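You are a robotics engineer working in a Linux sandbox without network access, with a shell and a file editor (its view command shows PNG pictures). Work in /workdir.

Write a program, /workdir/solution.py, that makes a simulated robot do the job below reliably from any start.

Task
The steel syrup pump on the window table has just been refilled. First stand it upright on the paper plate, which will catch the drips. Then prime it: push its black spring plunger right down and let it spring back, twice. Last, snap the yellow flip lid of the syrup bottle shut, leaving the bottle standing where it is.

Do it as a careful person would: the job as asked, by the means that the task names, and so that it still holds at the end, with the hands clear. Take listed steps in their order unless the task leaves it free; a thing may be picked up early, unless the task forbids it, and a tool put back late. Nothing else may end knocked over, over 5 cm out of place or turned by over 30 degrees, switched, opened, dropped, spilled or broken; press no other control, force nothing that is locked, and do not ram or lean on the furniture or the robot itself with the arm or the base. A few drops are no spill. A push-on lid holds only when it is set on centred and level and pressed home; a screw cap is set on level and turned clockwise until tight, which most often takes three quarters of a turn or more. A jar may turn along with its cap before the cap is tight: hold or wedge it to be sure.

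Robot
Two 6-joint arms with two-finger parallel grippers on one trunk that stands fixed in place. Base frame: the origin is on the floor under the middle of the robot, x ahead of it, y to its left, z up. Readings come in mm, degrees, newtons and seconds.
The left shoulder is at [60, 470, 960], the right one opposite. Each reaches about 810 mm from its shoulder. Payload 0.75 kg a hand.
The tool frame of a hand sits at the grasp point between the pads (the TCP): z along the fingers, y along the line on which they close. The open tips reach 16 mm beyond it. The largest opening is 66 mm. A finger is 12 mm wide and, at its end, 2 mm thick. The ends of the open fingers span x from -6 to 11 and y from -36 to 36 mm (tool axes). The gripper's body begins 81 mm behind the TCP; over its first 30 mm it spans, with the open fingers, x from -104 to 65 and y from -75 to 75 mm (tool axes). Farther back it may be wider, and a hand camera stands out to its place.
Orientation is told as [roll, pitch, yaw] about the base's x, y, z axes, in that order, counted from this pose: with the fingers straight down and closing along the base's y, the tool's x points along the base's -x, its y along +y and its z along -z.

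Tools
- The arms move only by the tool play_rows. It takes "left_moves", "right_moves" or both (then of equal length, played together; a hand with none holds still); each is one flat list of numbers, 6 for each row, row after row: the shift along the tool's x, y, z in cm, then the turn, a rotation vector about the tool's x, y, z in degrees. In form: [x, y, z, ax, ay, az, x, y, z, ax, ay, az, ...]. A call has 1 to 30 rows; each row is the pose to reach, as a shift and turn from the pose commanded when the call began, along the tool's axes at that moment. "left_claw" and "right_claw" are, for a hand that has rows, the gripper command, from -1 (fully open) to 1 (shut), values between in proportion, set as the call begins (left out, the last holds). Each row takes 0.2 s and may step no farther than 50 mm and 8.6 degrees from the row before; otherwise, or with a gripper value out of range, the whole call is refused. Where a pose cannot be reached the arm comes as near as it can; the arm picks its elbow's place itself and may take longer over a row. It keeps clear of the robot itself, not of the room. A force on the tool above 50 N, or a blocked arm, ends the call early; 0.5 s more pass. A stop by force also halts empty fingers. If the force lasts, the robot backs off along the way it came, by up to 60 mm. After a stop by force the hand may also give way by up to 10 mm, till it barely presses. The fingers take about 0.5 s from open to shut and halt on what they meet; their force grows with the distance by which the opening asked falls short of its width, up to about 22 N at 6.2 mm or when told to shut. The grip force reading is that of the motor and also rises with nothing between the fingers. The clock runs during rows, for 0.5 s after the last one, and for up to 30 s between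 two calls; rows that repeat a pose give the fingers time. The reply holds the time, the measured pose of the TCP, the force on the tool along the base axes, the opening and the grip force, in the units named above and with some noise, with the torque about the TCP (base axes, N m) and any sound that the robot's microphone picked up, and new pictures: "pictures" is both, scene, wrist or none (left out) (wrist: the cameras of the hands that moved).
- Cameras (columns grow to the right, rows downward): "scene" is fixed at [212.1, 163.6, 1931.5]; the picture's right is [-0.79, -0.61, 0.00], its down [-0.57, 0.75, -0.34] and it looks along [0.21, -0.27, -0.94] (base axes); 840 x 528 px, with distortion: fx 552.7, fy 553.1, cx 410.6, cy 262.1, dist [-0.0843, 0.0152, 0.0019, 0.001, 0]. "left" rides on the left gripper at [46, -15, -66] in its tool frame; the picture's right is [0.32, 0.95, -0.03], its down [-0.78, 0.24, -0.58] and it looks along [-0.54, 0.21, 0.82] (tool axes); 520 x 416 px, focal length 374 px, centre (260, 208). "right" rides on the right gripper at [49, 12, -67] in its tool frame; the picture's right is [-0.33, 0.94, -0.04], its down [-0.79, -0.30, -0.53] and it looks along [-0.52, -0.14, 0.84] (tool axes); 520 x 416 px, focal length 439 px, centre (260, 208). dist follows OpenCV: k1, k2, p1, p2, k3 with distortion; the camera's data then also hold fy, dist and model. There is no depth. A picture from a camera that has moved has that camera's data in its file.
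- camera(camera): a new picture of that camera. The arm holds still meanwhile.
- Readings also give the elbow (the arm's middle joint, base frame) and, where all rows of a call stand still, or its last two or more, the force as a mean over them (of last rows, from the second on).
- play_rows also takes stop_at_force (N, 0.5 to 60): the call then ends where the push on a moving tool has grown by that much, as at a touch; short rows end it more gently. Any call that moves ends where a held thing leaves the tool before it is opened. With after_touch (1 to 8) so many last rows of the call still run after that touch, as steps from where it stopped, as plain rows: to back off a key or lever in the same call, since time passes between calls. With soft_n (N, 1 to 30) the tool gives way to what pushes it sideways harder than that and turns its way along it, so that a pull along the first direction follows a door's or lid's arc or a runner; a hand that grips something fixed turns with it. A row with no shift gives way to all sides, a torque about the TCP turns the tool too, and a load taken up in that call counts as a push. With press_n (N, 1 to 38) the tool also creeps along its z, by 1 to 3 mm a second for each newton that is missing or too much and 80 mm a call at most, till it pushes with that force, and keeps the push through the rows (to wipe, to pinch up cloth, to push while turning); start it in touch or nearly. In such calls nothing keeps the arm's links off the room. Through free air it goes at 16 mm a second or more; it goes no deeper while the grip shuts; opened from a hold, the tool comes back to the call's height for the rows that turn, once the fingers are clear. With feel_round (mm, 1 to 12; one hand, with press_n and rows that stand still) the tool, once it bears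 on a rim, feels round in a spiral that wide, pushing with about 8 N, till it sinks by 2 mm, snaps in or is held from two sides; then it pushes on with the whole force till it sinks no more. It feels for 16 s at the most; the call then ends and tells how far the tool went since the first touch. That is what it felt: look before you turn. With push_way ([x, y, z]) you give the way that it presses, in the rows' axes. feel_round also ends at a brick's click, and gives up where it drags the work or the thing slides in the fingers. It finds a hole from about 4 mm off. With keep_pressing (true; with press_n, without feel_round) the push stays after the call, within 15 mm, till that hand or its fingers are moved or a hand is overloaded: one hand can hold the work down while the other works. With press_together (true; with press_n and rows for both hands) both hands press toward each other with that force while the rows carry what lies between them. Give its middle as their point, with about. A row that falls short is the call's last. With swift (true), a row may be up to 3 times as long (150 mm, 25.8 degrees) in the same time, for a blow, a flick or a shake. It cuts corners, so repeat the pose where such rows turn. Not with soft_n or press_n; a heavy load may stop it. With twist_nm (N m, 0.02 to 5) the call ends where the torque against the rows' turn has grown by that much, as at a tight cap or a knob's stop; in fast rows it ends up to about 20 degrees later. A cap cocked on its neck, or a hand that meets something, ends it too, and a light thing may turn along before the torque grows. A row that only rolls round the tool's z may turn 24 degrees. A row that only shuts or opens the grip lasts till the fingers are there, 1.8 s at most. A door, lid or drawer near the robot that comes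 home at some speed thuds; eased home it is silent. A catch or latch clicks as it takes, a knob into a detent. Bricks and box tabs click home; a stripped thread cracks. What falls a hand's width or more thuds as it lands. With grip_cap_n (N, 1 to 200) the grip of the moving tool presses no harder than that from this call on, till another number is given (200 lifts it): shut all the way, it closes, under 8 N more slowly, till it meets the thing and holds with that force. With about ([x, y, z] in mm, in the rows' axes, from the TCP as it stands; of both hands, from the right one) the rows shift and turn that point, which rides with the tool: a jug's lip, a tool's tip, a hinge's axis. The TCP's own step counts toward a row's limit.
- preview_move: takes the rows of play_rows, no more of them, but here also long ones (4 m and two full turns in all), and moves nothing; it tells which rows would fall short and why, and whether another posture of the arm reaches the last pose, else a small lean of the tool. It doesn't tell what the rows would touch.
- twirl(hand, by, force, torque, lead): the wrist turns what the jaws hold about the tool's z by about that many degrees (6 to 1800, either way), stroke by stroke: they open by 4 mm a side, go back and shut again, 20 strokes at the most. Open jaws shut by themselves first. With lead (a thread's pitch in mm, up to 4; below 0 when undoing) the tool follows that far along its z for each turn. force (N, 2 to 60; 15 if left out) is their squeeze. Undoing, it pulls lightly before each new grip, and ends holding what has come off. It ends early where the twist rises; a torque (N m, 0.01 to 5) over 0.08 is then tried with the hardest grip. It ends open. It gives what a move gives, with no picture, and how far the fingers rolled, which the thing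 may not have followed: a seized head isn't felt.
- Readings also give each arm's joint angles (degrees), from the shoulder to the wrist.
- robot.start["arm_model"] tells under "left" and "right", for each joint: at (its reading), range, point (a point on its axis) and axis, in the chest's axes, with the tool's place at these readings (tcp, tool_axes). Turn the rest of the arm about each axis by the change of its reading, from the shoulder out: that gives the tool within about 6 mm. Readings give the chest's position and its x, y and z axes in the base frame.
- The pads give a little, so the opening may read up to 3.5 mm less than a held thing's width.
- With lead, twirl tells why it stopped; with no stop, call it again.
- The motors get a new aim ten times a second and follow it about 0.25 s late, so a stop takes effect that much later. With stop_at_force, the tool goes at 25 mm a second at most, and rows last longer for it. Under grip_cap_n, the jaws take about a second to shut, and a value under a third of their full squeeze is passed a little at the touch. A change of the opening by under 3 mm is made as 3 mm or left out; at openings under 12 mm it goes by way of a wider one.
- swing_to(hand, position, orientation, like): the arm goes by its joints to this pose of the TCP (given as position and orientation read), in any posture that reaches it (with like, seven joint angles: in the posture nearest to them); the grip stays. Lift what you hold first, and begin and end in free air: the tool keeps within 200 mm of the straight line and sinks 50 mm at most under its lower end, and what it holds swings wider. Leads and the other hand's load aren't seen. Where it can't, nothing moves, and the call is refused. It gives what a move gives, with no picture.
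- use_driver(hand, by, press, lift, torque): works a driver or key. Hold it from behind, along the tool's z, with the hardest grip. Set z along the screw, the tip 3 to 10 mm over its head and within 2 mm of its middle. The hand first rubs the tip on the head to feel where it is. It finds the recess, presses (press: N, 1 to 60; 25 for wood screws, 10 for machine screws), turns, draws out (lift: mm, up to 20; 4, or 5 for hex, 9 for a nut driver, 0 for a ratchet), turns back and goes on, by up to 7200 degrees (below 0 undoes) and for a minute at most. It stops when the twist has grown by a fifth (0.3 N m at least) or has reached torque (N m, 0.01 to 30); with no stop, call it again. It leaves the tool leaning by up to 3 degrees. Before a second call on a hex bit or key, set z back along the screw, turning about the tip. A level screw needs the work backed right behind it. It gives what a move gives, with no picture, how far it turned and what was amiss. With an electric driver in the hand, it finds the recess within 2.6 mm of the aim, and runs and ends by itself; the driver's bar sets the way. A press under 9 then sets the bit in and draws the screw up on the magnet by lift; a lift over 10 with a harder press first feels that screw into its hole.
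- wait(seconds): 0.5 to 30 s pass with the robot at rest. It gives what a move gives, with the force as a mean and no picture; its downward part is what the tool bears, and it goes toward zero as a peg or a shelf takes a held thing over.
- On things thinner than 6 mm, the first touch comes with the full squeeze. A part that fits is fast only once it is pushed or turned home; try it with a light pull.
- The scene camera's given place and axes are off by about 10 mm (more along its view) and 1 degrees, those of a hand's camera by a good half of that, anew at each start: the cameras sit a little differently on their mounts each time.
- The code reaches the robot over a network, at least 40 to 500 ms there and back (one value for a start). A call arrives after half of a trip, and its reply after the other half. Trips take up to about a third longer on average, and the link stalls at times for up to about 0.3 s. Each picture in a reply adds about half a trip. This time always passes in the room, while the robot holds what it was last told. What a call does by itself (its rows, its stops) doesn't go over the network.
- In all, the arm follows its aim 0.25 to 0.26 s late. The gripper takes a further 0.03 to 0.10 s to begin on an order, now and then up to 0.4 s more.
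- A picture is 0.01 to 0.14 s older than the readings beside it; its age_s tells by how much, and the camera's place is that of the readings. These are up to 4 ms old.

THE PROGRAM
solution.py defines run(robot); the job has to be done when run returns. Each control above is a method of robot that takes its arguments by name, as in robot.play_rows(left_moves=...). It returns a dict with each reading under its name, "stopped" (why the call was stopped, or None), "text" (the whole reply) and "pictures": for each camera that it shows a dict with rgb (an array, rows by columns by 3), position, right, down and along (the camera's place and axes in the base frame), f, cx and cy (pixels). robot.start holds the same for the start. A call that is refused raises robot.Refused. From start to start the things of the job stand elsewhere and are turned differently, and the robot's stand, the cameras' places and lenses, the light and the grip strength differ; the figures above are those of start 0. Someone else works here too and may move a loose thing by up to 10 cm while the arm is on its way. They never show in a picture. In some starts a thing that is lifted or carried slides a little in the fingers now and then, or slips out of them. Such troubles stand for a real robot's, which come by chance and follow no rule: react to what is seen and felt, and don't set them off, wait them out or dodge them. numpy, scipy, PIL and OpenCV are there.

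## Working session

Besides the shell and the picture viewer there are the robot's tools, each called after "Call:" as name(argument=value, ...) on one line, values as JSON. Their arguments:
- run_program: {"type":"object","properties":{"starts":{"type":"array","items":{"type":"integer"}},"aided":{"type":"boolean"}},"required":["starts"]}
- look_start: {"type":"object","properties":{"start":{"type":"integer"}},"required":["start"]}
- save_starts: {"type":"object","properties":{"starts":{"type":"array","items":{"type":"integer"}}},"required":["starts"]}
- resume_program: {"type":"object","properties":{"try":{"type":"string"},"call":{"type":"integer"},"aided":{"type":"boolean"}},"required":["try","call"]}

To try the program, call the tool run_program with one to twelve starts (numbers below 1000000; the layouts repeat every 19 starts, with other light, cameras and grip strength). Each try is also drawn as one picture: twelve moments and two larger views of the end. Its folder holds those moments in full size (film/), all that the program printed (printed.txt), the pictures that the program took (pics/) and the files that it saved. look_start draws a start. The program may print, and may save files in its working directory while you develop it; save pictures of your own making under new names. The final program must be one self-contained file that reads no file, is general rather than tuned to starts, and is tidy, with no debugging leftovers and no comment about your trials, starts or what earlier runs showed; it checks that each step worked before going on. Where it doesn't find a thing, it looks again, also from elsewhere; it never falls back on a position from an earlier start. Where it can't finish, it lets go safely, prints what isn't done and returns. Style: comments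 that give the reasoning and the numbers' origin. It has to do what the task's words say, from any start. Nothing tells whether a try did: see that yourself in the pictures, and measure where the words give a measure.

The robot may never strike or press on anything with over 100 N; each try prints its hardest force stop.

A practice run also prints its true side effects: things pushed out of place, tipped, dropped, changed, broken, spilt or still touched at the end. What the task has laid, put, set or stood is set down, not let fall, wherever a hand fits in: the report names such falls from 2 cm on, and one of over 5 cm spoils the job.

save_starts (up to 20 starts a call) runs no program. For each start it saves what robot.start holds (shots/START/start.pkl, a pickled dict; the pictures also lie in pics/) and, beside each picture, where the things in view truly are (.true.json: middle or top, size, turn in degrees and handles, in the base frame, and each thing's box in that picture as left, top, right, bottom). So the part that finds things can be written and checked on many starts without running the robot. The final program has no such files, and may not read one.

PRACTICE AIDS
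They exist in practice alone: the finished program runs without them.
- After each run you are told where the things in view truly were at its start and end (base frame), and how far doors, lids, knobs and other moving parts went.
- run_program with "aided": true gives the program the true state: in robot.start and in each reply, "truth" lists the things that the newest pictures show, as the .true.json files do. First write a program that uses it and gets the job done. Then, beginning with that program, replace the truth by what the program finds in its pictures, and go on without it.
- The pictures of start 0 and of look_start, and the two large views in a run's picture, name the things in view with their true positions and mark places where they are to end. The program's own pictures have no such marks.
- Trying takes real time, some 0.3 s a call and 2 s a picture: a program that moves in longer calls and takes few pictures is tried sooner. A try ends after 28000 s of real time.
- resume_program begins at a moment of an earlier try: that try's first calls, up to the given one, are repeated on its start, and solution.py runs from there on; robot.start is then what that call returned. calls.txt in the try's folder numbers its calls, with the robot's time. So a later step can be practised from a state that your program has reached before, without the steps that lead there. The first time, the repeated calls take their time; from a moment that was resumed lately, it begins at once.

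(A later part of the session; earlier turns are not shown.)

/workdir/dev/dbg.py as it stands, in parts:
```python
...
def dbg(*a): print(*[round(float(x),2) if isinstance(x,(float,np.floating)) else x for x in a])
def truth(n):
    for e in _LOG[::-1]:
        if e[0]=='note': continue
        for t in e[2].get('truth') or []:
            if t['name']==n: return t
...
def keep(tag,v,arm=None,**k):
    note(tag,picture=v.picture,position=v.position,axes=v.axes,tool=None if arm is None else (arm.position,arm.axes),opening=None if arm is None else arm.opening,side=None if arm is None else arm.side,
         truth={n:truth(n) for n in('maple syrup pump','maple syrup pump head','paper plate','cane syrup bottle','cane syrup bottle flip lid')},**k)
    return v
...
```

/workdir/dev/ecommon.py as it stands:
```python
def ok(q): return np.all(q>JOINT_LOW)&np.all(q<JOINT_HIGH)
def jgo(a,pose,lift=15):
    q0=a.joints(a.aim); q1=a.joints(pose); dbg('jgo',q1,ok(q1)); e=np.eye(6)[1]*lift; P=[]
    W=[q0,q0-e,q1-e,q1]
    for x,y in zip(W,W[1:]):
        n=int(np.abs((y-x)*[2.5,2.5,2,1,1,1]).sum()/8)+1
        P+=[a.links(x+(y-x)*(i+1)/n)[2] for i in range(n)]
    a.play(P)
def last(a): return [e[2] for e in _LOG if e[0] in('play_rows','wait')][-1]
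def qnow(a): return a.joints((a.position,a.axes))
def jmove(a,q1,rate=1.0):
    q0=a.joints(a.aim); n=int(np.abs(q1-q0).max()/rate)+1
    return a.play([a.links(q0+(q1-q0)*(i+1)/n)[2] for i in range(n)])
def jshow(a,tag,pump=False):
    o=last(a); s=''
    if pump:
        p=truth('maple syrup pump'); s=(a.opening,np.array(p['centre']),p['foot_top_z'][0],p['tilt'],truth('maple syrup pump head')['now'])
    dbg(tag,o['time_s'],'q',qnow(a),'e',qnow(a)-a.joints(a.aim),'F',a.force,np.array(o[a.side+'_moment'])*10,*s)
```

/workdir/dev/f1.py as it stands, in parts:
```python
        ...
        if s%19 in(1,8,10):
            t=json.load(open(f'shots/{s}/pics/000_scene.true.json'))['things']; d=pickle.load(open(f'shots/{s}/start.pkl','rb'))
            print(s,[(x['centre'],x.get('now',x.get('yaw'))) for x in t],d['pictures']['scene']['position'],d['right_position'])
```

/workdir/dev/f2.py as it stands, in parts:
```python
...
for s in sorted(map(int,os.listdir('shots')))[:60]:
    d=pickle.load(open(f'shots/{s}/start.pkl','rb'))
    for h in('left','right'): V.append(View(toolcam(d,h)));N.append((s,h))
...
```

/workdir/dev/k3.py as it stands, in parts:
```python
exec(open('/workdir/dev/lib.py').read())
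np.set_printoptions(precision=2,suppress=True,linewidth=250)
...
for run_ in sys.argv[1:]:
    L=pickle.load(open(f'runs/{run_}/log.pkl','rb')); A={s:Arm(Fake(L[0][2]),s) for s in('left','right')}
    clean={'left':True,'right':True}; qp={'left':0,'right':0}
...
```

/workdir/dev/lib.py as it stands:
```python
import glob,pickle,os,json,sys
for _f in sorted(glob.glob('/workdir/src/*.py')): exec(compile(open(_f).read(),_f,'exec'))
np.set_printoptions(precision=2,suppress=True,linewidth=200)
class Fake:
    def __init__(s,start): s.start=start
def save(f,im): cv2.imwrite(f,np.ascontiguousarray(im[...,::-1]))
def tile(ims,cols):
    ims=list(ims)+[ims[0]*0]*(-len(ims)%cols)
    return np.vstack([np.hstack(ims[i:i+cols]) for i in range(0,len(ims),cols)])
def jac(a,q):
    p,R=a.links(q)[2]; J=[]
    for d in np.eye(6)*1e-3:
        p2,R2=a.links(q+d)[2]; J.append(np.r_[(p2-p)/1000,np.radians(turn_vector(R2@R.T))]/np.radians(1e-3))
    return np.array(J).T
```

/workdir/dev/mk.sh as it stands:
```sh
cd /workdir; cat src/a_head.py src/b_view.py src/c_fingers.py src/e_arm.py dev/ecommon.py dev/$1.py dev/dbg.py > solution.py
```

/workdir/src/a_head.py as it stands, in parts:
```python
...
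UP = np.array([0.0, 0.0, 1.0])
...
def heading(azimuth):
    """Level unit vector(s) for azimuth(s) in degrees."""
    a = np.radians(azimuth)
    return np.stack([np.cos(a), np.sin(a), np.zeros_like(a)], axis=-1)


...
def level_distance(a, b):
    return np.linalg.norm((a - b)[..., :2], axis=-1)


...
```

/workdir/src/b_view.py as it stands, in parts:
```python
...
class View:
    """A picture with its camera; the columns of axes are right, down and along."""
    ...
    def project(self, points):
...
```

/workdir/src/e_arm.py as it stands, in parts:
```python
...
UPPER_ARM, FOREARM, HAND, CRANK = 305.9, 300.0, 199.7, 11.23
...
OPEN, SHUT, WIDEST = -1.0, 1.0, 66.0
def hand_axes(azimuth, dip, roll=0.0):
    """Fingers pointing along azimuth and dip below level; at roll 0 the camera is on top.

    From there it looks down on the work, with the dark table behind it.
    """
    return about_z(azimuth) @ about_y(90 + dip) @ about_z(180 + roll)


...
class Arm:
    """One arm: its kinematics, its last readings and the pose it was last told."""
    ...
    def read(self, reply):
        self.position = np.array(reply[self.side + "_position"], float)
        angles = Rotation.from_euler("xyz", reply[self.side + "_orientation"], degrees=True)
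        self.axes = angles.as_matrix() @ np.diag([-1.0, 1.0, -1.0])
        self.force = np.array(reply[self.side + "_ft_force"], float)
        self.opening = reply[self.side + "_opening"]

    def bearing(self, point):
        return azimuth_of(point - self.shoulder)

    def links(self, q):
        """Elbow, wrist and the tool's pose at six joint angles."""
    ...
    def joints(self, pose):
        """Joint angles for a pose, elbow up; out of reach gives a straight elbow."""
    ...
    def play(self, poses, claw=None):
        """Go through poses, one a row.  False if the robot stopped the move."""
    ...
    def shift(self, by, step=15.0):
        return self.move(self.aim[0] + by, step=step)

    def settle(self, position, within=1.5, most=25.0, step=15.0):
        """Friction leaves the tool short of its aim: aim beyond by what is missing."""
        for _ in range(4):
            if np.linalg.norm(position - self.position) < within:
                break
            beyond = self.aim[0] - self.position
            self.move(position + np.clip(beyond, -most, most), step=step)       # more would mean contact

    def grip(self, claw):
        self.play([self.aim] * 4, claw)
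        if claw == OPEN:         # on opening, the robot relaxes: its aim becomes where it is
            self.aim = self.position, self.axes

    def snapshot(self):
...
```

Call:
run_program(starts=[0], aided=true)

```text
start 0: the program ran to its end; ended at 65 s after 29 calls; force stops 0; side effects: none; picture: runs/009_start0/film.png
truly, at the start (base frame, mm): maple syrup pump middle [528.0, -258.0, 873.0], turned 90.0 degrees; paper plate middle [562.0, -27.0, 783.0], turned 119.0 degrees; maple syrup pump head middle [550.0, -258.0, 996.0], slid to -0.0 (shut 0.0, open 13.0); cane syrup bottle flip lid middle [398.0, 43.0, 950.0], turned to 124.0 degrees (shut 0.0, open 150.0); cane syrup bottle middle [366.0, 42.0, 854.0], turned -88.0 degrees
truly, at the end (base frame, mm): maple syrup pump middle [528.0, -258.0, 873.0], turned 90.0 degrees; paper plate middle [562.0, -27.0, 783.0], turned 119.0 degrees; maple syrup pump head middle [550.0, -258.0, 996.0], slid to -0.0 (shut 0.0, open 13.0); cane syrup bottle flip lid middle [398.0, 43.0, 950.0], turned to 124.0 degrees (shut 0.0, open 150.0)
truly, parts that move: maple syrup pump head slides from 0 (shut) to 13 (open) mm: -0 at the start, -0 to -0 on the way, -0 at the end; cane syrup bottle flip lid turns from 0 (shut) to 150 (open) degrees: 124 at the start, 124 to 124 on the way, 124 at the end
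1 -0.9]
j1 4 30.1 q [ 10.   20.6 110.2 -99.7  44.4 -49.6] e [ 0.  -0.4  0.2  0.3 -0.6  0.4] F [-3.9 -1.   4.7] [2.  0.8 3.2]
j1 0 31.7 q [ 10.   18.6 110.2 -99.1  44.4 -50.2] e [-0.   1.6  0.2  0.9 -0.6 -0.2] F [ 5.7  1.7 -8. ] [-0.8 -0.5  0. ]
j2 4 33.3 q [ 10.   18.5 113.6 -99.   44.5 -50.2] e [-0.   1.5 -0.4  1.  -0.5 -0.2] F [14.   2.5 -5.6] [1.4 0.9 1.2]
j2 0 35.0 q [ 10.   18.5 110.7 -99.1  44.4 -50.1] e [-0.   1.5  0.7  0.9 -0.6 -0.1] F [ 0.9  0.5 -8.1] [1.8 0.7 0.8]
j3 4 36.7 q [ 10.   18.5 110.5 -95.5  44.5 -49.9] e [-0.   1.5  0.5  0.5 -0.5  0.1] F [ 0.3  0.7 -8.2] [-1.  -0.1  1.2]
j3 0 38.3 q [ 10.   18.5 110.4 -99.1  44.8 -50. ] e [ 0.   1.5  0.4  0.9 -0.2  0. ] F [ 3.6  0.5 -6.9] [1.3 0.9 0.1]
j4 4 39.9 q [ 10.   18.4 110.4 -99.5  48.2 -49.8] e [-0.   1.4  0.4  0.5 -0.8  0.2] F [ 6.3  0.2 -6.5] [2.8 1.2 2. ]
j4 0 41.8 q [ 10.   18.4 110.4 -99.4  44.5 -49.7] e [-0.   1.4  0.4  0.6 -0.5  0.3] F [ 4.1  1.3 -7.7] [-0.6 -0.4 -1.4]
j5 4 43.5 q [  9.9  18.4 110.4 -99.7  44.4 -45.8] e [-0.1  1.4  0.4  0.3 -0.6  0.2] F [ 1.4  1.6 -6.2] [-1.  -0.3 -2.5]
j5 0 45.2 q [  9.9  18.4 110.4 -99.4  44.4 -49.7] e [-0.1  1.4  0.4  0.6 -0.6  0.3] F [-1.3 -1.1 -6.9] [0.7 0.  2.6]
claw0 46.9 q [  9.9  18.4 110.3 -99.3  44.5 -49.9] e [-0.1  1.4  0.3  0.7 -0.5  0.1] F [-1.2  0.1 -5. ] [1.5 0.6 1.3]
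claw1 48.6 q [  9.9  18.4 110.3 -99.3  44.5 -49.9] e [-0.1  1.4  0.3  0.7 -0.5  0.1] F [-2.  -0.5 -6.3] [1.8 0.9 0.8]
claw0 50.4 q [  9.9  18.4 110.3 -99.3  44.5 -49.9] e [-0.1  1.4  0.3  0.7 -0.5  0.1] F [-2.3 -0.6 -5.9] [2.  0.5 1.3]
claw-1 52.1 q [  9.9  18.4 110.3 -99.3  44.5 -49.9] e [-0.1  1.4  0.3  0.7 -0.5  0.1] F [-1.8 -0.6 -5.8] [1.8 0.6 0.9]
claw-1 53.6 q [  9.9  18.4 110.3 -99.3  44.5 -49.9] e [-0.1  1.4  0.3  0.7 -0.5  0.1] F [-1.4 -0.6 -5.2] [1.7 1.  1.5]
claw1 55.6 q [  9.9  18.4 110.4 -99.4  44.4 -49.8] e [-0.1  1.4  0.4  0.6 -0.6  0.2] F [-2.1  0.1 -5. ] [1.4 0.5 1.3]
all 4 57.3 q [ 13.9  20.6 113.6 -95.6  48.4 -46.1] e [-0.1 -0.4 -0.4  0.4 -0.6 -0.1] F [ 2.  -1.6  4.9] [0.9 1.1 4. ]
all 0 59.1 q [ 10.2  18.8 110.6 -99.4  44.8 -49.2] e [ 0.2  1.8  0.6  0.6 -0.2  0.8] F [ 3.9  2.5 -8.2] [-0.7 -0.4 -3.6]
claw-1 61.1 q [ 10.1  18.8 110.6 -99.8  44.8 -49.2] e [ 0.1  1.8  0.6  0.2 -0.2  0.8] F [ 6.2  2.3 -6.9] [ 0.3 -0.3 -1.8]
all 4 62.8 q [ 13.9  20.7 113.4 -95.6  48.4 -46. ] e [-0.1 -0.3 -0.6  0.4 -0.6 -0. ] F [ 2.1 -2.   5.1] [1.5 0.8 3.4]
all 0 64.5 q [ 10.2  18.8 110.7 -99.1  44.8 -49.7] e [ 0.2  1.8  0.7  0.9 -0.2  0.3] F [-0.7  1.  -8.1] [-1.4 -1.  -2.6]
```

```bash
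cd /workdir && head -9 runs/009_start0/printed.txt; python3 - <<'E'
import pickle,numpy as np
np.set_printoptions(precision=1,suppress=True,linewidth=220)
for run in('008_start0','008_start13','008_start5'):
  L=pickle.load(open(f'/workdir/runs/{run}/log.pkl','rb'))
  for n,k,o in L[:9]:
    if n!='note': print(n,o['time_s'],{a:(b if 'moves' not in a else len(b)//6) for a,b in k.items()},o.get('right_position'),o.get('right_orientation'),o.get('right_ft_force'))
E
```

```text
jgo [  10.   17.  110. -100.   45.  -50.] True
at 16.2 q [  9.9  16.3 110.2 -99.5  44.6 -49.6] e [-0.1 -0.7  0.2  0.5 -0.4  0.4] F [ 0.5 -1.1  5.5] [2.2 0.4 2.6]
still 17.7 q [  9.9  16.5 110.2 -99.6  44.6 -49.5] e [-0.1 -0.5  0.2  0.4 -0.4  0.5] F [-2.2 -1.3  4.3] [2.5 0.8 2.5]
still 19.3 q [  9.9  16.5 110.2 -99.6  44.6 -49.5] e [-0.1 -0.5  0.2  0.4 -0.4  0.5] F [-2.2 -2.2  5. ] [2.1 0.7 2.8]
wait 25.0 q [  9.9  16.5 110.2 -99.6  44.6 -49.5] e [-0.1 -0.5  0.2  0.4 -0.4  0.5] F [-2.2 -2.9  4.9] [2.3 1.  2.4]
j0 4 26.6 q [ 13.9  16.9 110.3 -99.9  44.8 -49.2] e [-0.1 -0.1  0.3  0.1 -0.2  0.8] F [-5.8 -2.5  3.6] [0.4 0.1 0.1]
j0 0 28.4 q [ 10.1  16.9 110.2 -99.   44.3 -50.3] e [ 0.1 -0.1  0.2  1.  -0.7 -0.3] F [-10.5  -1.1  -0.4] [-1.9 -1.1 -0.9]
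j1 4 30.1 q [ 10.   20.6 110.2 -99.7  44.4 -49.6] e [ 0.  -0.4  0.2  0.3 -0.6  0.4] F [-3.9 -1.   4.7] [2.  0.8 3.2]
j1 0 31.7 q [ 10.   18.6 110.2 -99.1  44.4 -50.2] e [-0.   1.6  0.2  0.9 -0.6 -0.2] F [ 5.7  1.7 -8. ] [-0.8 -0.5  0. ]
start 0.0 {} [302.4, -185.3, 1164.2] [-0.5, 0.5, 0.1] [0.3, -0.1, 0.7]
play_rows 1.3 {'left_moves': 3} [302.6, -185.5, 1164.2] [-0.6, 0.4, 0.0] [1.0, -1.5, -0.9]
play_rows 8.0 {'right_moves': 30} [332.4, -408.8, 1165.2] [0.0, 1.0, -0.1] [13.1, 4.3, 10.7]
play_rows 10.9 {'right_moves': 11} [304.3, -471.1, 1157.5] [0.4, 1.0, -0.1] [11.9, 2.2, 10.1]Traceback (most recent call last):
  File "<stdin>", line 6, in <module>
KeyError: 'time_s'
```

```bash
cd /workdir; python3 - <<'E'
import pickle,numpy as np
np.set_printoptions(precision=1,suppress=True,linewidth=220)
for run in('007_start0','008_start0','008_start13','008_start5'):
  L=[e for e in pickle.load(open(f'/workdir/runs/{run}/log.pkl','rb')) if e[0]!='note']
  prev={}
  for i,(n,k,o) in enumerate(L):
    if n!='play_rows': continue
    for s in('left','right'):
      F=np.array(o[s+'_ft_force'])
      if s in prev and np.linalg.norm(F)<2.5 and np.linalg.norm(prev[s][s+'_ft_force'])>6 and not o['stopped']:
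        print(run,s,prev[s]['time_s'],o['time_s'],L[i-1][0],{a:(b if 'moves' not in a else (len(b)//6,np.round(b[-6:-3],1).tolist())) for a,b in k.items()},prev[s][s+'_ft_force'],F,np.array(o[s+'_position'])-prev[s][s+'_position'],prev[s][s+'_opening'],o[s+'_opening'])
      prev[s]=o
  print([ (o['time_s'],s[0],k[s+'_claw'],o[s+'_ft_force']) for n,k,o in L for s in('left','right') if s+'_claw' in k])
E
```

```text
007_start0 left 3.0 5.7 camera {'left_moves': (4, [0.0, 0.0, 0.0]), 'left_claw': -1.0} [-7.2, -1.8, -10.4] [0.9 0.3 0.2] [0.  0.1 0. ] 47.9 66.1
007_start0 right 17.1 19.7 camera {'right_moves': (4, [0.0, 0.0, 0.0]), 'right_claw': -1.0} [11.6, 2.1, 10.4] [-1.  -0.1 -1.9] [0. 0. 0.] 47.9 66.1
007_start0 right 59.2 60.6 play_rows {'right_moves': (3, [-0.8, -0.0, 0.2])} [-4.5, -5.7, -0.5] [-0.3 -0.8  2.1] [ 0.4  0.1 -0.1] 28.6 28.6
007_start0 right 109.2 112.0 play_rows {'right_moves': (4, [0.0, 0.0, 0.0]), 'right_claw': -1.0} [-0.8, -2.2, -6.9] [-1.2  0.3 -0.3] [-0.2 -0.1  0. ] 0.0 66.1
[(3.0, 'l', -0.4545454545454546, [-7.2, -1.8, -10.4]), (5.7, 'l', -1.0, [0.9, 0.3, 0.2]), (17.1, 'r', -0.4545454545454546, [11.6, 2.1, 10.4]), (19.7, 'r', -1.0, [-1.0, -0.1, -1.9]), (46.2, 'r', 1.0, [-11.0, -7.7, 3.7]), (67.9, 'r', -1.0, [-3.4, -5.0, -1.1]), (86.0, 'r', 1.0, [-11.0, -13.5, -1.7]), (112.0, 'r', -1.0, [-1.2, 0.3, -0.3]), (118.4, 'r', 1.0, [-13.7, -13.8, -5.5]), (141.7, 'r', -1.0, [-1.3, -2.8, -0.6]), (177.7, 'l', 1.0, [2.9, -2.2, 4.5]), (231.2, 'l', -1.0, [-1.1, -0.1, -8.4]), (239.7, 'l', 1.0, [-11.3, 13.2, -4.7]), (259.9, 'l', -1.0, [-7.2, 5.7, -6.4])]
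008_start0 right 108.2 110.3 camera {'right_moves': (4, [0.0, 0.0, 0.0]), 'right_claw': 1.0} [4.1, 2.9, -8.1] [ 0.8 -0.4  0.3] [-0.1 -1.9  0.4] 66.1 34.7
[(13.1, 'r', -0.4545454545454546, [11.4, 0.9, 10.4]), (15.8, 'r', -1.0, [-1.8, -0.5, -2.3]), (40.4, 'r', 1.0, [-9.8, -8.7, 3.1]), (89.9, 'r', -1.0, [-1.1, -3.4, 0.2]), (110.3, 'r', 1.0, [0.8, -0.4, 0.3]), (151.9, 'r', -1.0, [0.7, -3.3, 18.7])]
008_start13 right 10.9 13.2 camera {'right_moves': (4, [0.0, 0.0, 0.0]), 'right_claw': -1.0} [8.9, 0.8, 4.5] [-0.3  0.6 -1.4] [ 0.2 -0.1  0. ] 48.1 65.9
008_start13 right 97.1 98.8 camera {'right_moves': (4, [0.0, 0.0, 0.0]), 'right_claw': 1.0} [-3.1, 1.7, -9.5] [ 1.1  1.4 -0.2] [-0.2  3.3  2. ] 65.5 34.4
[(10.9, 'r', -0.4545454545454546, [8.9, 0.8, 4.5]), (13.2, 'r', -1.0, [-0.3, 0.6, -1.4]), (37.0, 'r', 1.0, [0.0, 2.3, 12.0]), (82.2, 'r', -1.0, [-5.0, -3.9, -1.9]), (98.8, 'r', 1.0, [1.1, 1.4, -0.2]), (128.7, 'r', -1.0, [6.7, 2.2, 3.3])]
[(25.3, 'r', -0.4545454545454546, [11.6, 1.7, 11.0]), (27.3, 'r', -1.0, [11.3, 0.4, 10.6]), (50.0, 'r', 1.0, [-8.0, -9.1, 5.8]), (95.7, 'r', -1.0, [-1.6, -2.2, 3.5]), (111.9, 'r', 1.0, [2.8, 6.8, 4.2]), (137.3, 'r', -1.0, [-1.3, -1.3, 14.7])]
```

```bash
cd /workdir && python3 - <<'E'
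import re
s=open('src/e_arm.py').read()
s=s.replace('''        if claw == OPEN:         # on opening, the robot relaxes: its aim becomes where it is
            self.aim = self.position, self.axes
''','')
open('src/e_arm.py','w').write(s)
E
cat >> dev/ecommon.py <<'E'
def withaxes(a,q3,R):
    w=a.links(np.r_[q3,0,0,0])[1]
    return a.joints((w+HAND*R[:,2],R))
def jshow(a,tag,pump=False):
    o=last(a); s=''
    if pump:
        p=truth('maple syrup pump'); s=(a.opening,np.array(p['centre'])-a.position,p['foot_top_z'][0],p['tilt'])
    dbg(tag,'q',qnow(a)[:3],'e',(qnow(a)-a.joints(a.aim))[1:5],'F',a.force,*s)
E
cat > dev/e6.py <<'E'
import time
def run(r):
    a=Arm(r,'right')
    K=np.array(truth('maple syrup pump head')['handles'][0])
    R=hand_axes(a.bearing(K)-15,0)
    G=K-42*UP-R@[3,0,0]; f=R[:,2]
    jgo(a,(G-100*f,R),10); jshow(a,'at')
    r.camera(camera='right'); a.play([a.aim]*4); jshow(a,'cam still')
    time.sleep(1); a.play([a.aim]*4); jshow(a,'sleep still')
    a.play([a.aim]*4,-0.45); jshow(a,'claw')
    time.sleep(1); a.play([a.aim]*4,-1.); jshow(a,'sleep open')
    a.play([a.aim]*4,-0.45); jshow(a,'claw')
    r.camera(camera='right'); a.play([a.aim]*4,-1.); jshow(a,'cam open')
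    a.settle(G-50*f); a.settle(G); jshow(a,'at',1)
    a.grip(SHUT); jshow(a,'shut',1)
    q0=qnow(a); E=np.eye(6)
    for k in(2,4,6,9):
        q=withaxes(a,q0[:3]-[0,0,k],R)
        jmove(a,q-min(k*.75,3)*E[1]); jshow(a,'el%d'%k,1)
    a.read(r.wait(seconds=2)); jshow(a,'wait',1)
    r.camera(camera='right'); r.camera(camera='scene'); a.play([a.aim]*4,1.); jshow(a,'cam shut',1)
    for s in(4,5,6,7,6,5,4,3,2,1,0,-1):
        ok_=jmove(a,q-s*E[1]); jshow(a,'sh%d'%s,1)
    q=withaxes(a,q0[:3],R); jmove(a,q); jshow(a,'down',1)
    a.grip(OPEN); jshow(a,'open',1)
E
sh dev/mk.sh e6
```

```text
(no output)
```

Call:
run_program(starts=[0], aided=true)

```text
start 0: the program ran to its end; ended at 66 s after 40 calls; force stops 0; side effects: the hand isn't clear of maple pump head; picture: runs/010_start0/film.png
truly, at the start (base frame, mm): maple syrup pump middle [528.0, -258.0, 873.0], turned 90.0 degrees; paper plate middle [562.0, -27.0, 783.0], turned 119.0 degrees; maple syrup pump head middle [550.0, -258.0, 996.0], slid to -0.0 (shut 0.0, open 13.0); cane syrup bottle flip lid middle [398.0, 43.0, 950.0], turned to 124.0 degrees (shut 0.0, open 150.0); cane syrup bottle middle [366.0, 42.0, 854.0], turned -88.0 degrees
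truly, at the end (base frame, mm): maple syrup pump middle [534.0, -244.0, 873.0], turned 89.0 degrees; paper plate middle [562.0, -27.0, 783.0], turned 119.0 degrees; maple syrup pump head middle [556.0, -244.0, 996.0], slid to -0.0 (shut 0.0, open 13.0); cane syrup bottle flip lid middle [398.0, 43.0, 950.0], turned to 124.1 degrees (shut 0.0, open 150.0); cane syrup bottle middle [366.0, 42.0, 854.0], turned -88.0 degrees; first window table middle [592.0, -121.0, 388.0], turned -88.0 degrees
truly, parts that move: maple syrup pump head slides from 0 (shut) to 13 (open) mm: -0 at the start, -0 to -0 on the way, -0 at the end; cane syrup bottle flip lid turns from 0 (shut) to 150 (open) degrees: 124 at the start, 124 to 124.1 on the way, 124.1 at the end
]
claw q [ 43.5  12.5 145. ] e [-0.1 -0.1 -0.   0.4] F [-1.7 -1.2  1.7]
cam open q [ 43.5  12.5 145. ] e [-0.1 -0.1 -0.   0.4] F [-0.2 -0.1  1.5]
at q [ 33.5  22.5 126. ] e [-1.6 -0.  -0.2  0.5] F [ 0.9 -5.8 12.9] 66.1 [  0.2   2.6 -92.2] 773.0 0
shut q [ 33.9  22.4 125.8] e [-1.8 -0.2  0.2  1.2] F [-6.6 -5.2 12.7] 32.2 [  2.8   5.  -96.4] 773.0 0
el2 q [ 33.6  21.5 124.5] e [0.6 0.7 0.3 0.7] F [-8.  -4.8 -4.4] 32.2 [ -0.1   2.9 -97.5] 772.0 2
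el4 q [ 33.6  21.4 122.7] e [ 2.   0.9  0.7 -0.1] F [ -5.1  -5.6 -14. ] 31.6 [ -3.6   1.  -98.1] 771.0 4
el6 q [ 33.8  21.4 121. ] e [ 2.   1.2  0.9 -0.2] F [ -3.8  -6.  -14.8] 30.2 [  -5.8   -1.4 -100.2] 770.0 6
el9 q [ 33.8  21.4 118.1] e [ 2.   1.2  0.9 -0.8] F [-10.7  -7.1 -13.1] 26.9 [ -10.4   -3.1 -106.5] 769.0 8
wait q [ 33.8  21.4 118.1] e [ 2.   1.2  0.9 -0.8] F [ -9.7  -8.  -13.7] 26.6 [ -10.5   -3.2 -106.5] 769.0 8
cam shut q [ 33.8  21.4 118.1] e [ 2.   1.2  0.9 -0.9] F [-10.9  -7.3 -13.5] 26.6 [ -10.5   -3.1 -106.5] 769.0 8
sh4 q [ 33.7  21.4 118. ] e [ 2.9  1.1  0.9 -1.1] F [ -0.9   0.  -21.3] 26.6 [ -11.    -3.  -106.6] 769.0 8
sh5 q [ 33.7  21.4 118. ] e [ 4.   1.1  0.9 -1.1] F [  3.5   2.  -26.7] 26.6 [ -11.1   -3.  -106.6] 769.0 8
sh6 q [ 33.6  21.4 118. ] e [ 5.   1.1  0.4 -1.1] F [  4.4   4.4 -32.3] 26.6 [ -11.4   -2.8 -106.5] 769.0 8
sh7 q [ 33.6  21.4 117.9] e [ 5.9  1.1  1.  -1.2] F [ 12.3   6.7 -38.7] 26.6 [ -11.7   -1.8 -106.4] 769.0 8
sh6 q [ 33.7  21.4 117.9] e [ 5.   1.1  1.  -1.2] F [  2.8   1.4 -31.1] 26.6 [ -11.4   -0.6 -106.2] 770.0 8
sh5 q [ 33.7  21.4 117.9] e [ 4.   1.   1.  -1.2] F [ -0.5  -1.4 -27. ] 26.6 [ -11.4   -0.7 -106.2] 770.0 8
sh4 q [ 33.7  21.4 117.9] e [ 3.   1.   0.9 -1.2] F [ -4.3  -1.1 -20.4] 26.6 [ -11.4   -0.1 -106.3] 770.0 8
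sh3 q [ 33.7  21.4 117.9] e [ 2.   1.   1.  -1.2] F [ -8.7  -4.9 -13.9] 26.6 [ -11.3   -0.4 -106.5] 770.0 8
sh2 q [ 33.7  21.4 117.9] e [ 1.   1.   0.8 -1.3] F [-12.6  -7.4  -8.3] 26.6 [ -11.3   -0.6 -106.5] 770.0 8
sh1 q [ 33.8  21.5 117.7] e [ 0.1  0.8  0.9 -1.2] F [-13.8 -11.2  -0.6] 26.6 [ -11.6   -0.7 -106.7] 770.0 8
sh0 q [ 33.8  21.9 117.5] e [-0.5  0.7  0.4 -0.6] F [-12.4  -8.4   5.5] 26.6 [ -11.2   -1.8 -106.5] 770.0 8
sh-1 q [ 33.8  22.2 117.3] e [-1.2  0.5  0.3 -0.1] F [-12.8  -7.7   6.2] 26.6 [ -12.    -1.8 -106.6] 770.0 8
down q [ 34.4  21.  124.4] e [-1.4 -1.4  0.4 -0.2] F [14.8 10.3  9.8] 26.6 [   1.9    4.4 -106.8] 773.0 0
open q [ 34.3  21.1 124.4] e [-1.4 -1.4  0.2 -0.1] F [-0.7 -1.7  1.9] 65.8 [   1.9    4.3 -106.6] 773.0 0
```

```bash
cd /workdir && cat > dev/e7.py <<'E'
def run(r):
    a=Arm(r,'right')
    K=np.array(truth('maple syrup pump head')['handles'][0])
    az=a.bearing(K)-15
    R=hand_axes(az,10)
    G=K-36*UP-R@[3,0,0]; f=heading(az); E=np.eye(6)
    def w(tag):
        o=r.wait(seconds=1); a.read(o); a.force=np.array(o['right_mean force'] if 'right_mean force' in o else a.force); jshow(a,tag,1)
    jgo(a,(G-70*f-10*UP,R),10)
    a.settle(G-50*f); a.settle(G); w('at')
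    a.grip(SHUT); w('shut')
    q0=qnow(a)
    for k in(3,6,9,12,16,20):
        q=withaxes(a,q0[:3],hand_axes(az,10-k))
        jmove(a,q-min(k/2,2.5)*E[1]-1.5*E[2]); w('wr%d'%k)
    q=a.joints(a.aim)
    keep('held',View(r.camera(camera='right')['pictures']['right']),a)
    for s in(1,2,3,4,3,2,1,0,-1,0):
        jmove(a,q-s*E[2]); w('el%d'%s)
    for s in(1,2,3,4,2,0,-1,-2,-3):
        jmove(a,q-s*E[1]); w('sh%d'%s)
    q=withaxes(a,q0[:3],R); jmove(a,q); jshow(a,'down',1)
    a.grip(OPEN); jshow(a,'open',1)
E
sh dev/mk.sh e7
```

```text
(no output)
```

Call:
run_program(starts=[0], aided=true)

```text
start 0: the program ran to its end; ended at 111 s after 67 calls; force stops 0; side effects: the hand isn't clear of maple pump; picture: runs/011_start0/film.png
truly, at the start (base frame, mm): maple syrup pump middle [528.0, -258.0, 873.0], turned 90.0 degrees; paper plate middle [562.0, -27.0, 783.0], turned 119.0 degrees; maple syrup pump head middle [550.0, -258.0, 996.0], slid to -0.0 (shut 0.0, open 13.0); cane syrup bottle flip lid middle [398.0, 43.0, 950.0], turned to 124.0 degrees (shut 0.0, open 150.0); cane syrup bottle middle [366.0, 42.0, 854.0], turned -88.0 degrees
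truly, at the end (base frame, mm): maple syrup pump middle [483.0, -268.0, 873.0], turned 82.0 degrees; paper plate middle [562.0, -27.0, 783.0], turned 119.0 degrees; maple syrup pump head middle [504.0, -272.0, 996.0], slid to -0.0 (shut 0.0, open 13.0); cane syrup bottle flip lid middle [398.0, 43.0, 950.0], turned to 124.1 degrees (shut 0.0, open 150.0); cane syrup bottle middle [366.0, 42.0, 854.0], turned -88.0 degrees; first window table middle [592.0, -121.0, 388.0], turned -88.0 degrees
truly, parts that move: maple syrup pump head slides from 0 (shut) to 13 (open) mm: -0 at the start, -0 to -0 on the way, -0 at the end; cane syrup bottle flip lid turns from 0 (shut) to 150 (open) degrees: 124 at the start, 124 to 124.1 on the way, 124.1 at the end
5.9] 797.0 2
wr16 q [ 32.6  15.3 124.4] e [ 2.5  0.9  0.5 -1.8] F [  2.2   1.6 -15.3] 26.6 [  -6.     4.6 -107. ] 813.0 1
wr20 q [ 32.7  15.4 124.4] e [ 2.6  0.9  1.2 -2.1] F [  0.3  -0.  -16.1] 26.3 [  -4.8    4.7 -107.6] 825.0 0
el1 q [ 32.9  15.4 124.1] e [ 2.5  1.6  1.1 -1.5] F [ -8.3  -3.7 -18.6] 26.3 [  -2.7    4.  -107.2] 829.0 1
el2 q [ 32.8  15.3 123.1] e [ 2.5  1.6  1.1 -1.6] F [ -9.1  -6.5 -18.1] 26.3 [  -1.8    5.7 -107.4] 834.0 2
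el3 q [ 32.9  15.4 122.1] e [ 2.5  1.6  1.3 -1.6] F [ -8.9  -5.3 -20.2] 26.3 [  -1.3    6.  -107.5] 839.0 2
el4 q [ 32.8  15.4 121.3] e [ 2.5  1.8  1.3 -1.7] F [ -7.6  -6.2 -20.4] 26.3 [   0.     7.2 -106.7] 844.0 3
el3 q [ 32.8  15.3 121.3] e [ 2.5  0.8  0.9 -1.7] F [  6.2   4.6 -19.3] 26.3 [  -0.8    7.3 -107.3] 845.0 3
el2 q [ 32.6  15.3 122.1] e [ 2.5  0.6  0.8 -1.7] F [  6.    5.3 -16.9] 26.3 [  -2.     6.6 -106.7] 840.0 2
el1 q [ 32.7  15.4 123. ] e [ 2.5  0.5  0.9 -1.4] F [  6.9   2.6 -13.4] 26.3 [  -3.4    5.5 -107.6] 836.0 1
el0 q [ 32.7  15.3 124.1] e [ 2.4  0.6  0.8 -1.5] F [  3.1   0.2 -15. ] 26.3 [  -4.2    4.1 -107.1] 830.0 0
el-1 q [ 32.6  15.3 125. ] e [ 2.5  0.5  0.9 -1.4] F [  6.    4.  -17.2] 26.3 [  -5.9    3.5 -107. ] 824.0 1
el0 q [ 32.6  15.4 124.9] e [ 2.5  1.4  0.7 -1.7] F [ -6.3  -2.1 -21. ] 26.3 [  -6.     3.6 -107.4] 823.0 1
sh1 q [ 32.6  15.4 125. ] e [ 3.6  1.5  0.9 -1.6] F [ -1.9  -2.5 -28.4] 26.3 [  -6.     3.5 -106.5] 822.0 1
sh2 q [ 32.6  15.4 125. ] e [ 4.5  1.5  0.8 -1.7] F [  4.    0.9 -32. ] 26.3 [  -6.     3.1 -106.9] 823.0 1
sh3 q [ 32.6  15.3 125. ] e [ 5.5  1.5  1.1 -1.8] F [  8.5   3.5 -39.5] 26.3 [  -7.1    3.8 -106.8] 822.0 1
sh4 q [ 32.6  15.4 124.9] e [ 6.5  1.4  0.9 -1.7] F [ 15.2   9.9 -45.9] 26.3 [  -7.1    3.9 -107. ] 823.0 1
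sh2 q [ 32.7  15.3 125. ] e [ 4.5  1.5  1.1 -1.6] F [  5.    2.  -35.6] 26.3 [  -5.9    3.6 -107.5] 823.0 1
sh0 q [ 32.7  15.3 124.9] e [ 2.5  1.4  1.  -1.6] F [ -4.9  -4.  -20.8] 26.3 [  -5.8    3.9 -107.6] 823.0 1
sh-1 q [ 32.8  15.4 125. ] e [ 1.5  1.5  1.  -1.7] F [-10.4  -5.7 -13.7] 26.3 [  -6.6    3.3 -107.6] 822.0 1
sh-2 q [ 32.9  16.1 124.8] e [ 1.2  1.3  1.1 -1.7] F [-14.8  -8.2  -9.9] 26.3 [  -7.6    2.1 -107.4] 816.0 2
sh-3 q [ 32.8  17.1 124.8] e [ 1.2  1.3  0.9 -1.7] F [-13.4  -8.1  -8.8] 26.3 [  -9.4    1.2 -107.6] 806.0 3
down q [ 32.7  14.2 124.3] e [-1.1 -0.6 -0.2  0.8] F [-5.4 -4.8  7.2] 26.6 [ -24.3   -0.8 -103.7] 770.0 11
open q [ 32.7  14.2 124.4] e [-1.1 -0.6 -0.1  0.9] F [ 1.2 -0.7  1.5] 65.5 [ -50.3   -7.4 -111.6] 773.0 0
```

```bash
cd /workdir && head -13 $(ls -d runs/*_start0 | tail -1)/printed.txt
```

```text
jgo [  39.5    9.   139.  -141.9   53.2  -19.4] True
at q [ 33.1  15.3 125. ] e [ 0.1 -0.3 -0.1 -0.5] F [6.1 3.8 0. ] 66.1 [ -0.9  -0.2 -93.9] 773.0 0
shut q [ 32.8  15.3 125. ] e [ 0.1 -0.3  0.3 -0.2] F [3.9 2.5 0. ] 33.9 [ -2.2   4.2 -94.2] 773.0 0
wr3 q [ 32.6  15.4 124.4] e [ 1.5  0.9  0.8 -1.2] F [ -6.5  -2.7 -11.7] 27.7 [  -5.     3.2 -104.4] 773.0 0
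wr6 q [ 32.8  15.3 124.5] e [ 2.5  1.   1.1 -1.9] F [  4.9   3.5 -16.9] 27.2 [  -8.     3.8 -105.1] 779.0 2
wr9 q [ 32.8  15.4 124.4] e [ 2.5  0.9  0.9 -1.9] F [  2.4   2.2 -16. ] 26.9 [  -5.9    4.3 -105. ] 790.0 0
wr12 q [ 32.8  15.4 124.4] e [ 2.5  0.9  1.2 -2.2] F [ -2.4  -1.4 -17.1] 26.6 [  -8.3    3.  -105.9] 797.0 2
wr16 q [ 32.6  15.3 124.4] e [ 2.5  0.9  0.5 -1.8] F [  2.2   1.6 -15.3] 26.6 [  -6.     4.6 -107. ] 813.0 1
wr20 q [ 32.7  15.4 124.4] e [ 2.6  0.9  1.2 -2.1] F [  0.3  -0.  -16.1] 26.3 [  -4.8    4.7 -107.6] 825.0 0
el1 q [ 32.9  15.4 124.1] e [ 2.5  1.6  1.1 -1.5] F [ -8.3  -3.7 -18.6] 26.3 [  -2.7    4.  -107.2] 829.0 1
el2 q [ 32.8  15.3 123.1] e [ 2.5  1.6  1.1 -1.6] F [ -9.1  -6.5 -18.1] 26.3 [  -1.8    5.7 -107.4] 834.0 2
el3 q [ 32.9  15.4 122.1] e [ 2.5  1.6  1.3 -1.6] F [ -8.9  -5.3 -20.2] 26.3 [  -1.3    6.  -107.5] 839.0 2
el4 q [ 32.8  15.4 121.3] e [ 2.5  1.8  1.3 -1.7] F [ -7.6  -6.2 -20.4] 26.3 [   0.     7.2 -106.7] 844.0 3
```

```bash
cd /workdir && cat > dev/e8.py <<'E'
def run(r):
    a=Arm(r,'right')
    K=np.array(truth('maple syrup pump head')['handles'][0])
    b=a.bearing(K); az=b-15
    R=hand_axes(az,20)
    G=K-36*UP-R@[3,0,0]; f=heading(az); E=np.eye(6)
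    def w(tag): jshow(a,tag+' r%d z%d'%(level_distance(a.position,a.shoulder),a.position[2]),1)
    jgo(a,(G-70*f-10*UP,R),10)
    a.settle(G-50*f); a.settle(G)
    a.grip(SHUT); w('shut')
    q0=qnow(a)
    for k in(6,16):
        q=withaxes(a,q0[:3],hand_axes(az,20-k))
        jmove(a,q-min(k/2,2.5)*E[1]-1.5*E[2]); w('wr%d'%k)
    z=a.position[2]
    for rr in(540,580,620,660,700,730,760,780):
        p=a.shoulder+rr*heading(15.); p[2]=z
        q=a.joints((p,hand_axes(15-8,4)))
        jmove(a,q-(1.2+(rr-510)/200)*E[1]-1.5*E[2]+1.5*E[4],2); w('out')
    q=qnow(a); 
    for s in(3,4,5):
        jmove(a,q-s*E[1]-1.5*E[2]+1.5*E[4]); w('sh%d'%s)
    jmove(a,q+2*E[1]); w('down')
    a.grip(OPEN); a.aim=a.position,a.axes; w('open')
    a.shift(-60*heading(7.)); w('back')
    q=qnow(a)
    for s in(2,4,8):
        jmove(a,q-s*E[1]); w('sh%d'%s)
E
sh dev/mk.sh e8
```

```text
(no output)
```

Call:
run_program(starts=[0], aided=true)

```text
start 0: the program ran to its end; ended at 63 s after 31 calls; force stops 0; side effects: spilled 10 ml or g; maple pump head was pressed out of turn; something was spilt; the hand isn't clear of maple pump head; picture: runs/012_start0/film.png
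truly, at the start (base frame, mm): maple syrup pump middle [528.0, -258.0, 873.0], turned 90.0 degrees; paper plate middle [562.0, -27.0, 783.0], turned 119.0 degrees; maple syrup pump head middle [550.0, -258.0, 996.0], slid to -0.0 (shut 0.0, open 13.0); cane syrup bottle flip lid middle [398.0, 43.0, 950.0], turned to 124.0 degrees (shut 0.0, open 150.0); cane syrup bottle middle [366.0, 42.0, 854.0], turned -88.0 degrees
truly, at the end (base frame, mm): maple syrup pump middle [761.0, -269.0, 873.0], turned 92.0 degrees; paper plate middle [562.0, -27.0, 783.0], turned 119.0 degrees; maple syrup pump head middle [783.0, -268.0, 996.0], slid to -0.0 (shut 0.0, open 13.0); cane syrup bottle flip lid middle [398.0, 43.0, 950.0], turned to 124.1 degrees (shut 0.0, open 150.0); first window table middle [592.0, -121.0, 388.0], turned -88.0 degrees
truly, parts that move: maple syrup pump head slides from 0 (shut) to 13 (open) mm: -0 at the start, -0 to 8.2 on the way, -0 at the end; cane syrup bottle flip lid turns from 0 (shut) to 150 (open) degrees: 124 at the start, 124 to 124.1 on the way, 124.1 at the end
jgo [  38.6    3.6  136.2 -131.4   37.8  -31. ] True
shut r514 z978 q [ 32.4  11.2 123.2] e [-3.2 -0.8 -0.6  0.6] F [-10.2  -2.1  28. ] 21.3 [-72.7 -10.5 -99.8] 771.0 8
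wr6 r516 z987 q [ 32.6  10.9 122.6] e [ 2.2  0.9  1.2 -0.8] F [ -3.7  -3.6 -14.9] 21.0 [ -71.3   -8.3 -109.4] 772.0 7
wr16 r521 z1019 q [ 32.6  10.9 122.6] e [ 2.2  0.9  1.5 -1.4] F [  3.6   2.6 -14.9] 20.7 [ -49.    -3.  -119.5] 796.0 4
out r539 z1019 q [ 19.7  13.  120.4] e [ 1.4  1.6  0.3 -1. ] F [-19.2  -5.2 -14.4] 20.7 [ -48.3   -2.  -120.7] 795.0 4
out r579 z1020 q [ 19.   18.7 111. ] e [ 1.5  1.6 -0.  -1.3] F [-19.7  -5.9 -14. ] 20.7 [ -48.5   -1.7 -121.2] 795.0 4
out r618 z1019 q [ 18.8  24.5 101.1] e [ 1.5  1.8  0.2 -1.4] F [-22.2  -6.4 -14.4] 20.7 [ -48.9   -1.6 -120.6] 795.0 4
out r658 z1019 q [18.6 30.8 90. ] e [ 1.8  1.8  0.8 -1.1] F [-24.6  -7.7 -14.8] 20.7 [ -49.3   -1.2 -120.6] 795.0 4
out r698 z1019 q [18.3 37.7 77.5] e [ 1.9  2.   0.6 -1.3] F [-26.7  -8.5 -14.4] 20.7 [ -49.7   -1.2 -120.1] 795.0 4
out r730 z1017 q [18.  44.2 65.7] e [ 2.6  1.4  0.1 -1.2] F [-31.1  -6.6 -12.6] 20.7 [ -49.9   -1.5 -120.9] 793.0 4
out r759 z1018 q [17.8 51.3 51.9] e [ 2.6  1.5  1.1 -1. ] F [-28.5  -3.2  -8.3] 20.7 [ -49.6   -0.9 -120.5] 794.0 4
out r779 z1017 q [17.8 57.8 39.6] e [ 2.6  2.  -0.2 -0.1] F [-19.2  -2.4  -1.6] 20.7 [ -50.5    0.8 -119. ] 794.0 4
sh3 r779 z1019 q [17.8 57.9 38.9] e [ 3.2  0.8  2.4 -0.8] F [-8.8 -0.8 -5.7] 20.7 [ -49.5    3.4 -119.8] 795.0 4
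sh4 r779 z1019 q [17.7 57.9 39.1] e [ 4.1  0.9  1.1 -0.8] F [ -1.9   1.5 -13.3] 20.7 [ -49.8    4.  -119.8] 795.0 4
sh5 r779 z1019 q [17.7 57.9 39. ] e [ 5.2  0.9  1.6 -0.7] F [  6.5   0.7 -19. ] 20.7 [ -49.8    3.  -119.7] 795.0 4
down r780 z991 q [18.1 59.6 39.5] e [-0.1 -0.1  2.   0.3] F [-9.6 -2.  10.3] 20.7 [ -54.1    0.3 -117.5] 772.0 2
open r780 z991 q [18.1 59.6 39.6] e [0. 0. 0. 0.] F [ 7.7  1.7 -2.4] 66.1 [ -53.    -0.3 -118.1] 773.0 0
back r722 z959 q [18.7 46.9 69.2] e [ 2.7 -0.4 -1.1 -0.5] F [22.4  6.1 -7.2] 66.1 [  3.1  12.2 -86.1] 773.0 0
sh2 r722 z959 q [18.5 46.7 69.6] e [ 1.8  0.3 -1.  -0.2] F [ 4.2  3.2 -5.5] 66.1 [  3.5  13.2 -86.3] 773.0 0
sh4 r722 z972 q [18.3 45.6 69.6] e [ 2.7  0.3 -0.8 -0.3] F [-0.2  0.7 -9.4] 66.1 [  3.2  15.  -99.8] 773.0 0
sh8 r719 z1026 q [18.2 41.5 69.5] e [ 2.5  0.3 -1.9 -0.3] F [15.2  3.2 -7.1] 66.1 [   5.5   16.  -153.2] 773.0 0
```

```bash
cd /workdir && cat > dev/v0.py <<'E'
exec(open('/workdir/dev/lib.py').read())
ims=[]
for s in (1,2,6,10,29,13,17,37,45,52,60,71):
    st=pickle.load(open(f'shots/{s}/start.pkl','rb')); T={t['name']:t for t in json.load(open(f'shots/{s}/pics/000_scene.true.json'))['things']}
    v=View(st['pictures']['scene']); c=v.project(np.array(T['paper plate']['centre'])+[-80,-50,60]).astype(int)
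    im=np.pad(v.picture['rgb'],((200,200),(200,200),(0,0)))[c[1]+50:c[1]+350,c[0]+70:c[0]+330]
    ims.append(cv2.resize(im,None,fx=1.3,fy=1.3))
save('/tmp/a.png',tile(ims,4))
ims=[]
for run_ in('007_start0','008_start13','008_start5'):
    for n,k,o in pickle.load(open(f'runs/{run_}/log.pkl','rb')):
        if n=='note' and 'picture' in k and k['picture']['rgb'].shape[0]==416:
            im=cv2.resize(k['picture']['rgb'],None,fx=.45,fy=.45); cv2.putText(im,k['tag'],(3,15),0,.5,(0,255,0)); ims.append(im)
print(len(ims)); save('/tmp/b.png',tile(ims[:30],6))
E
python3 dev/v0.py
```

```text
29
```

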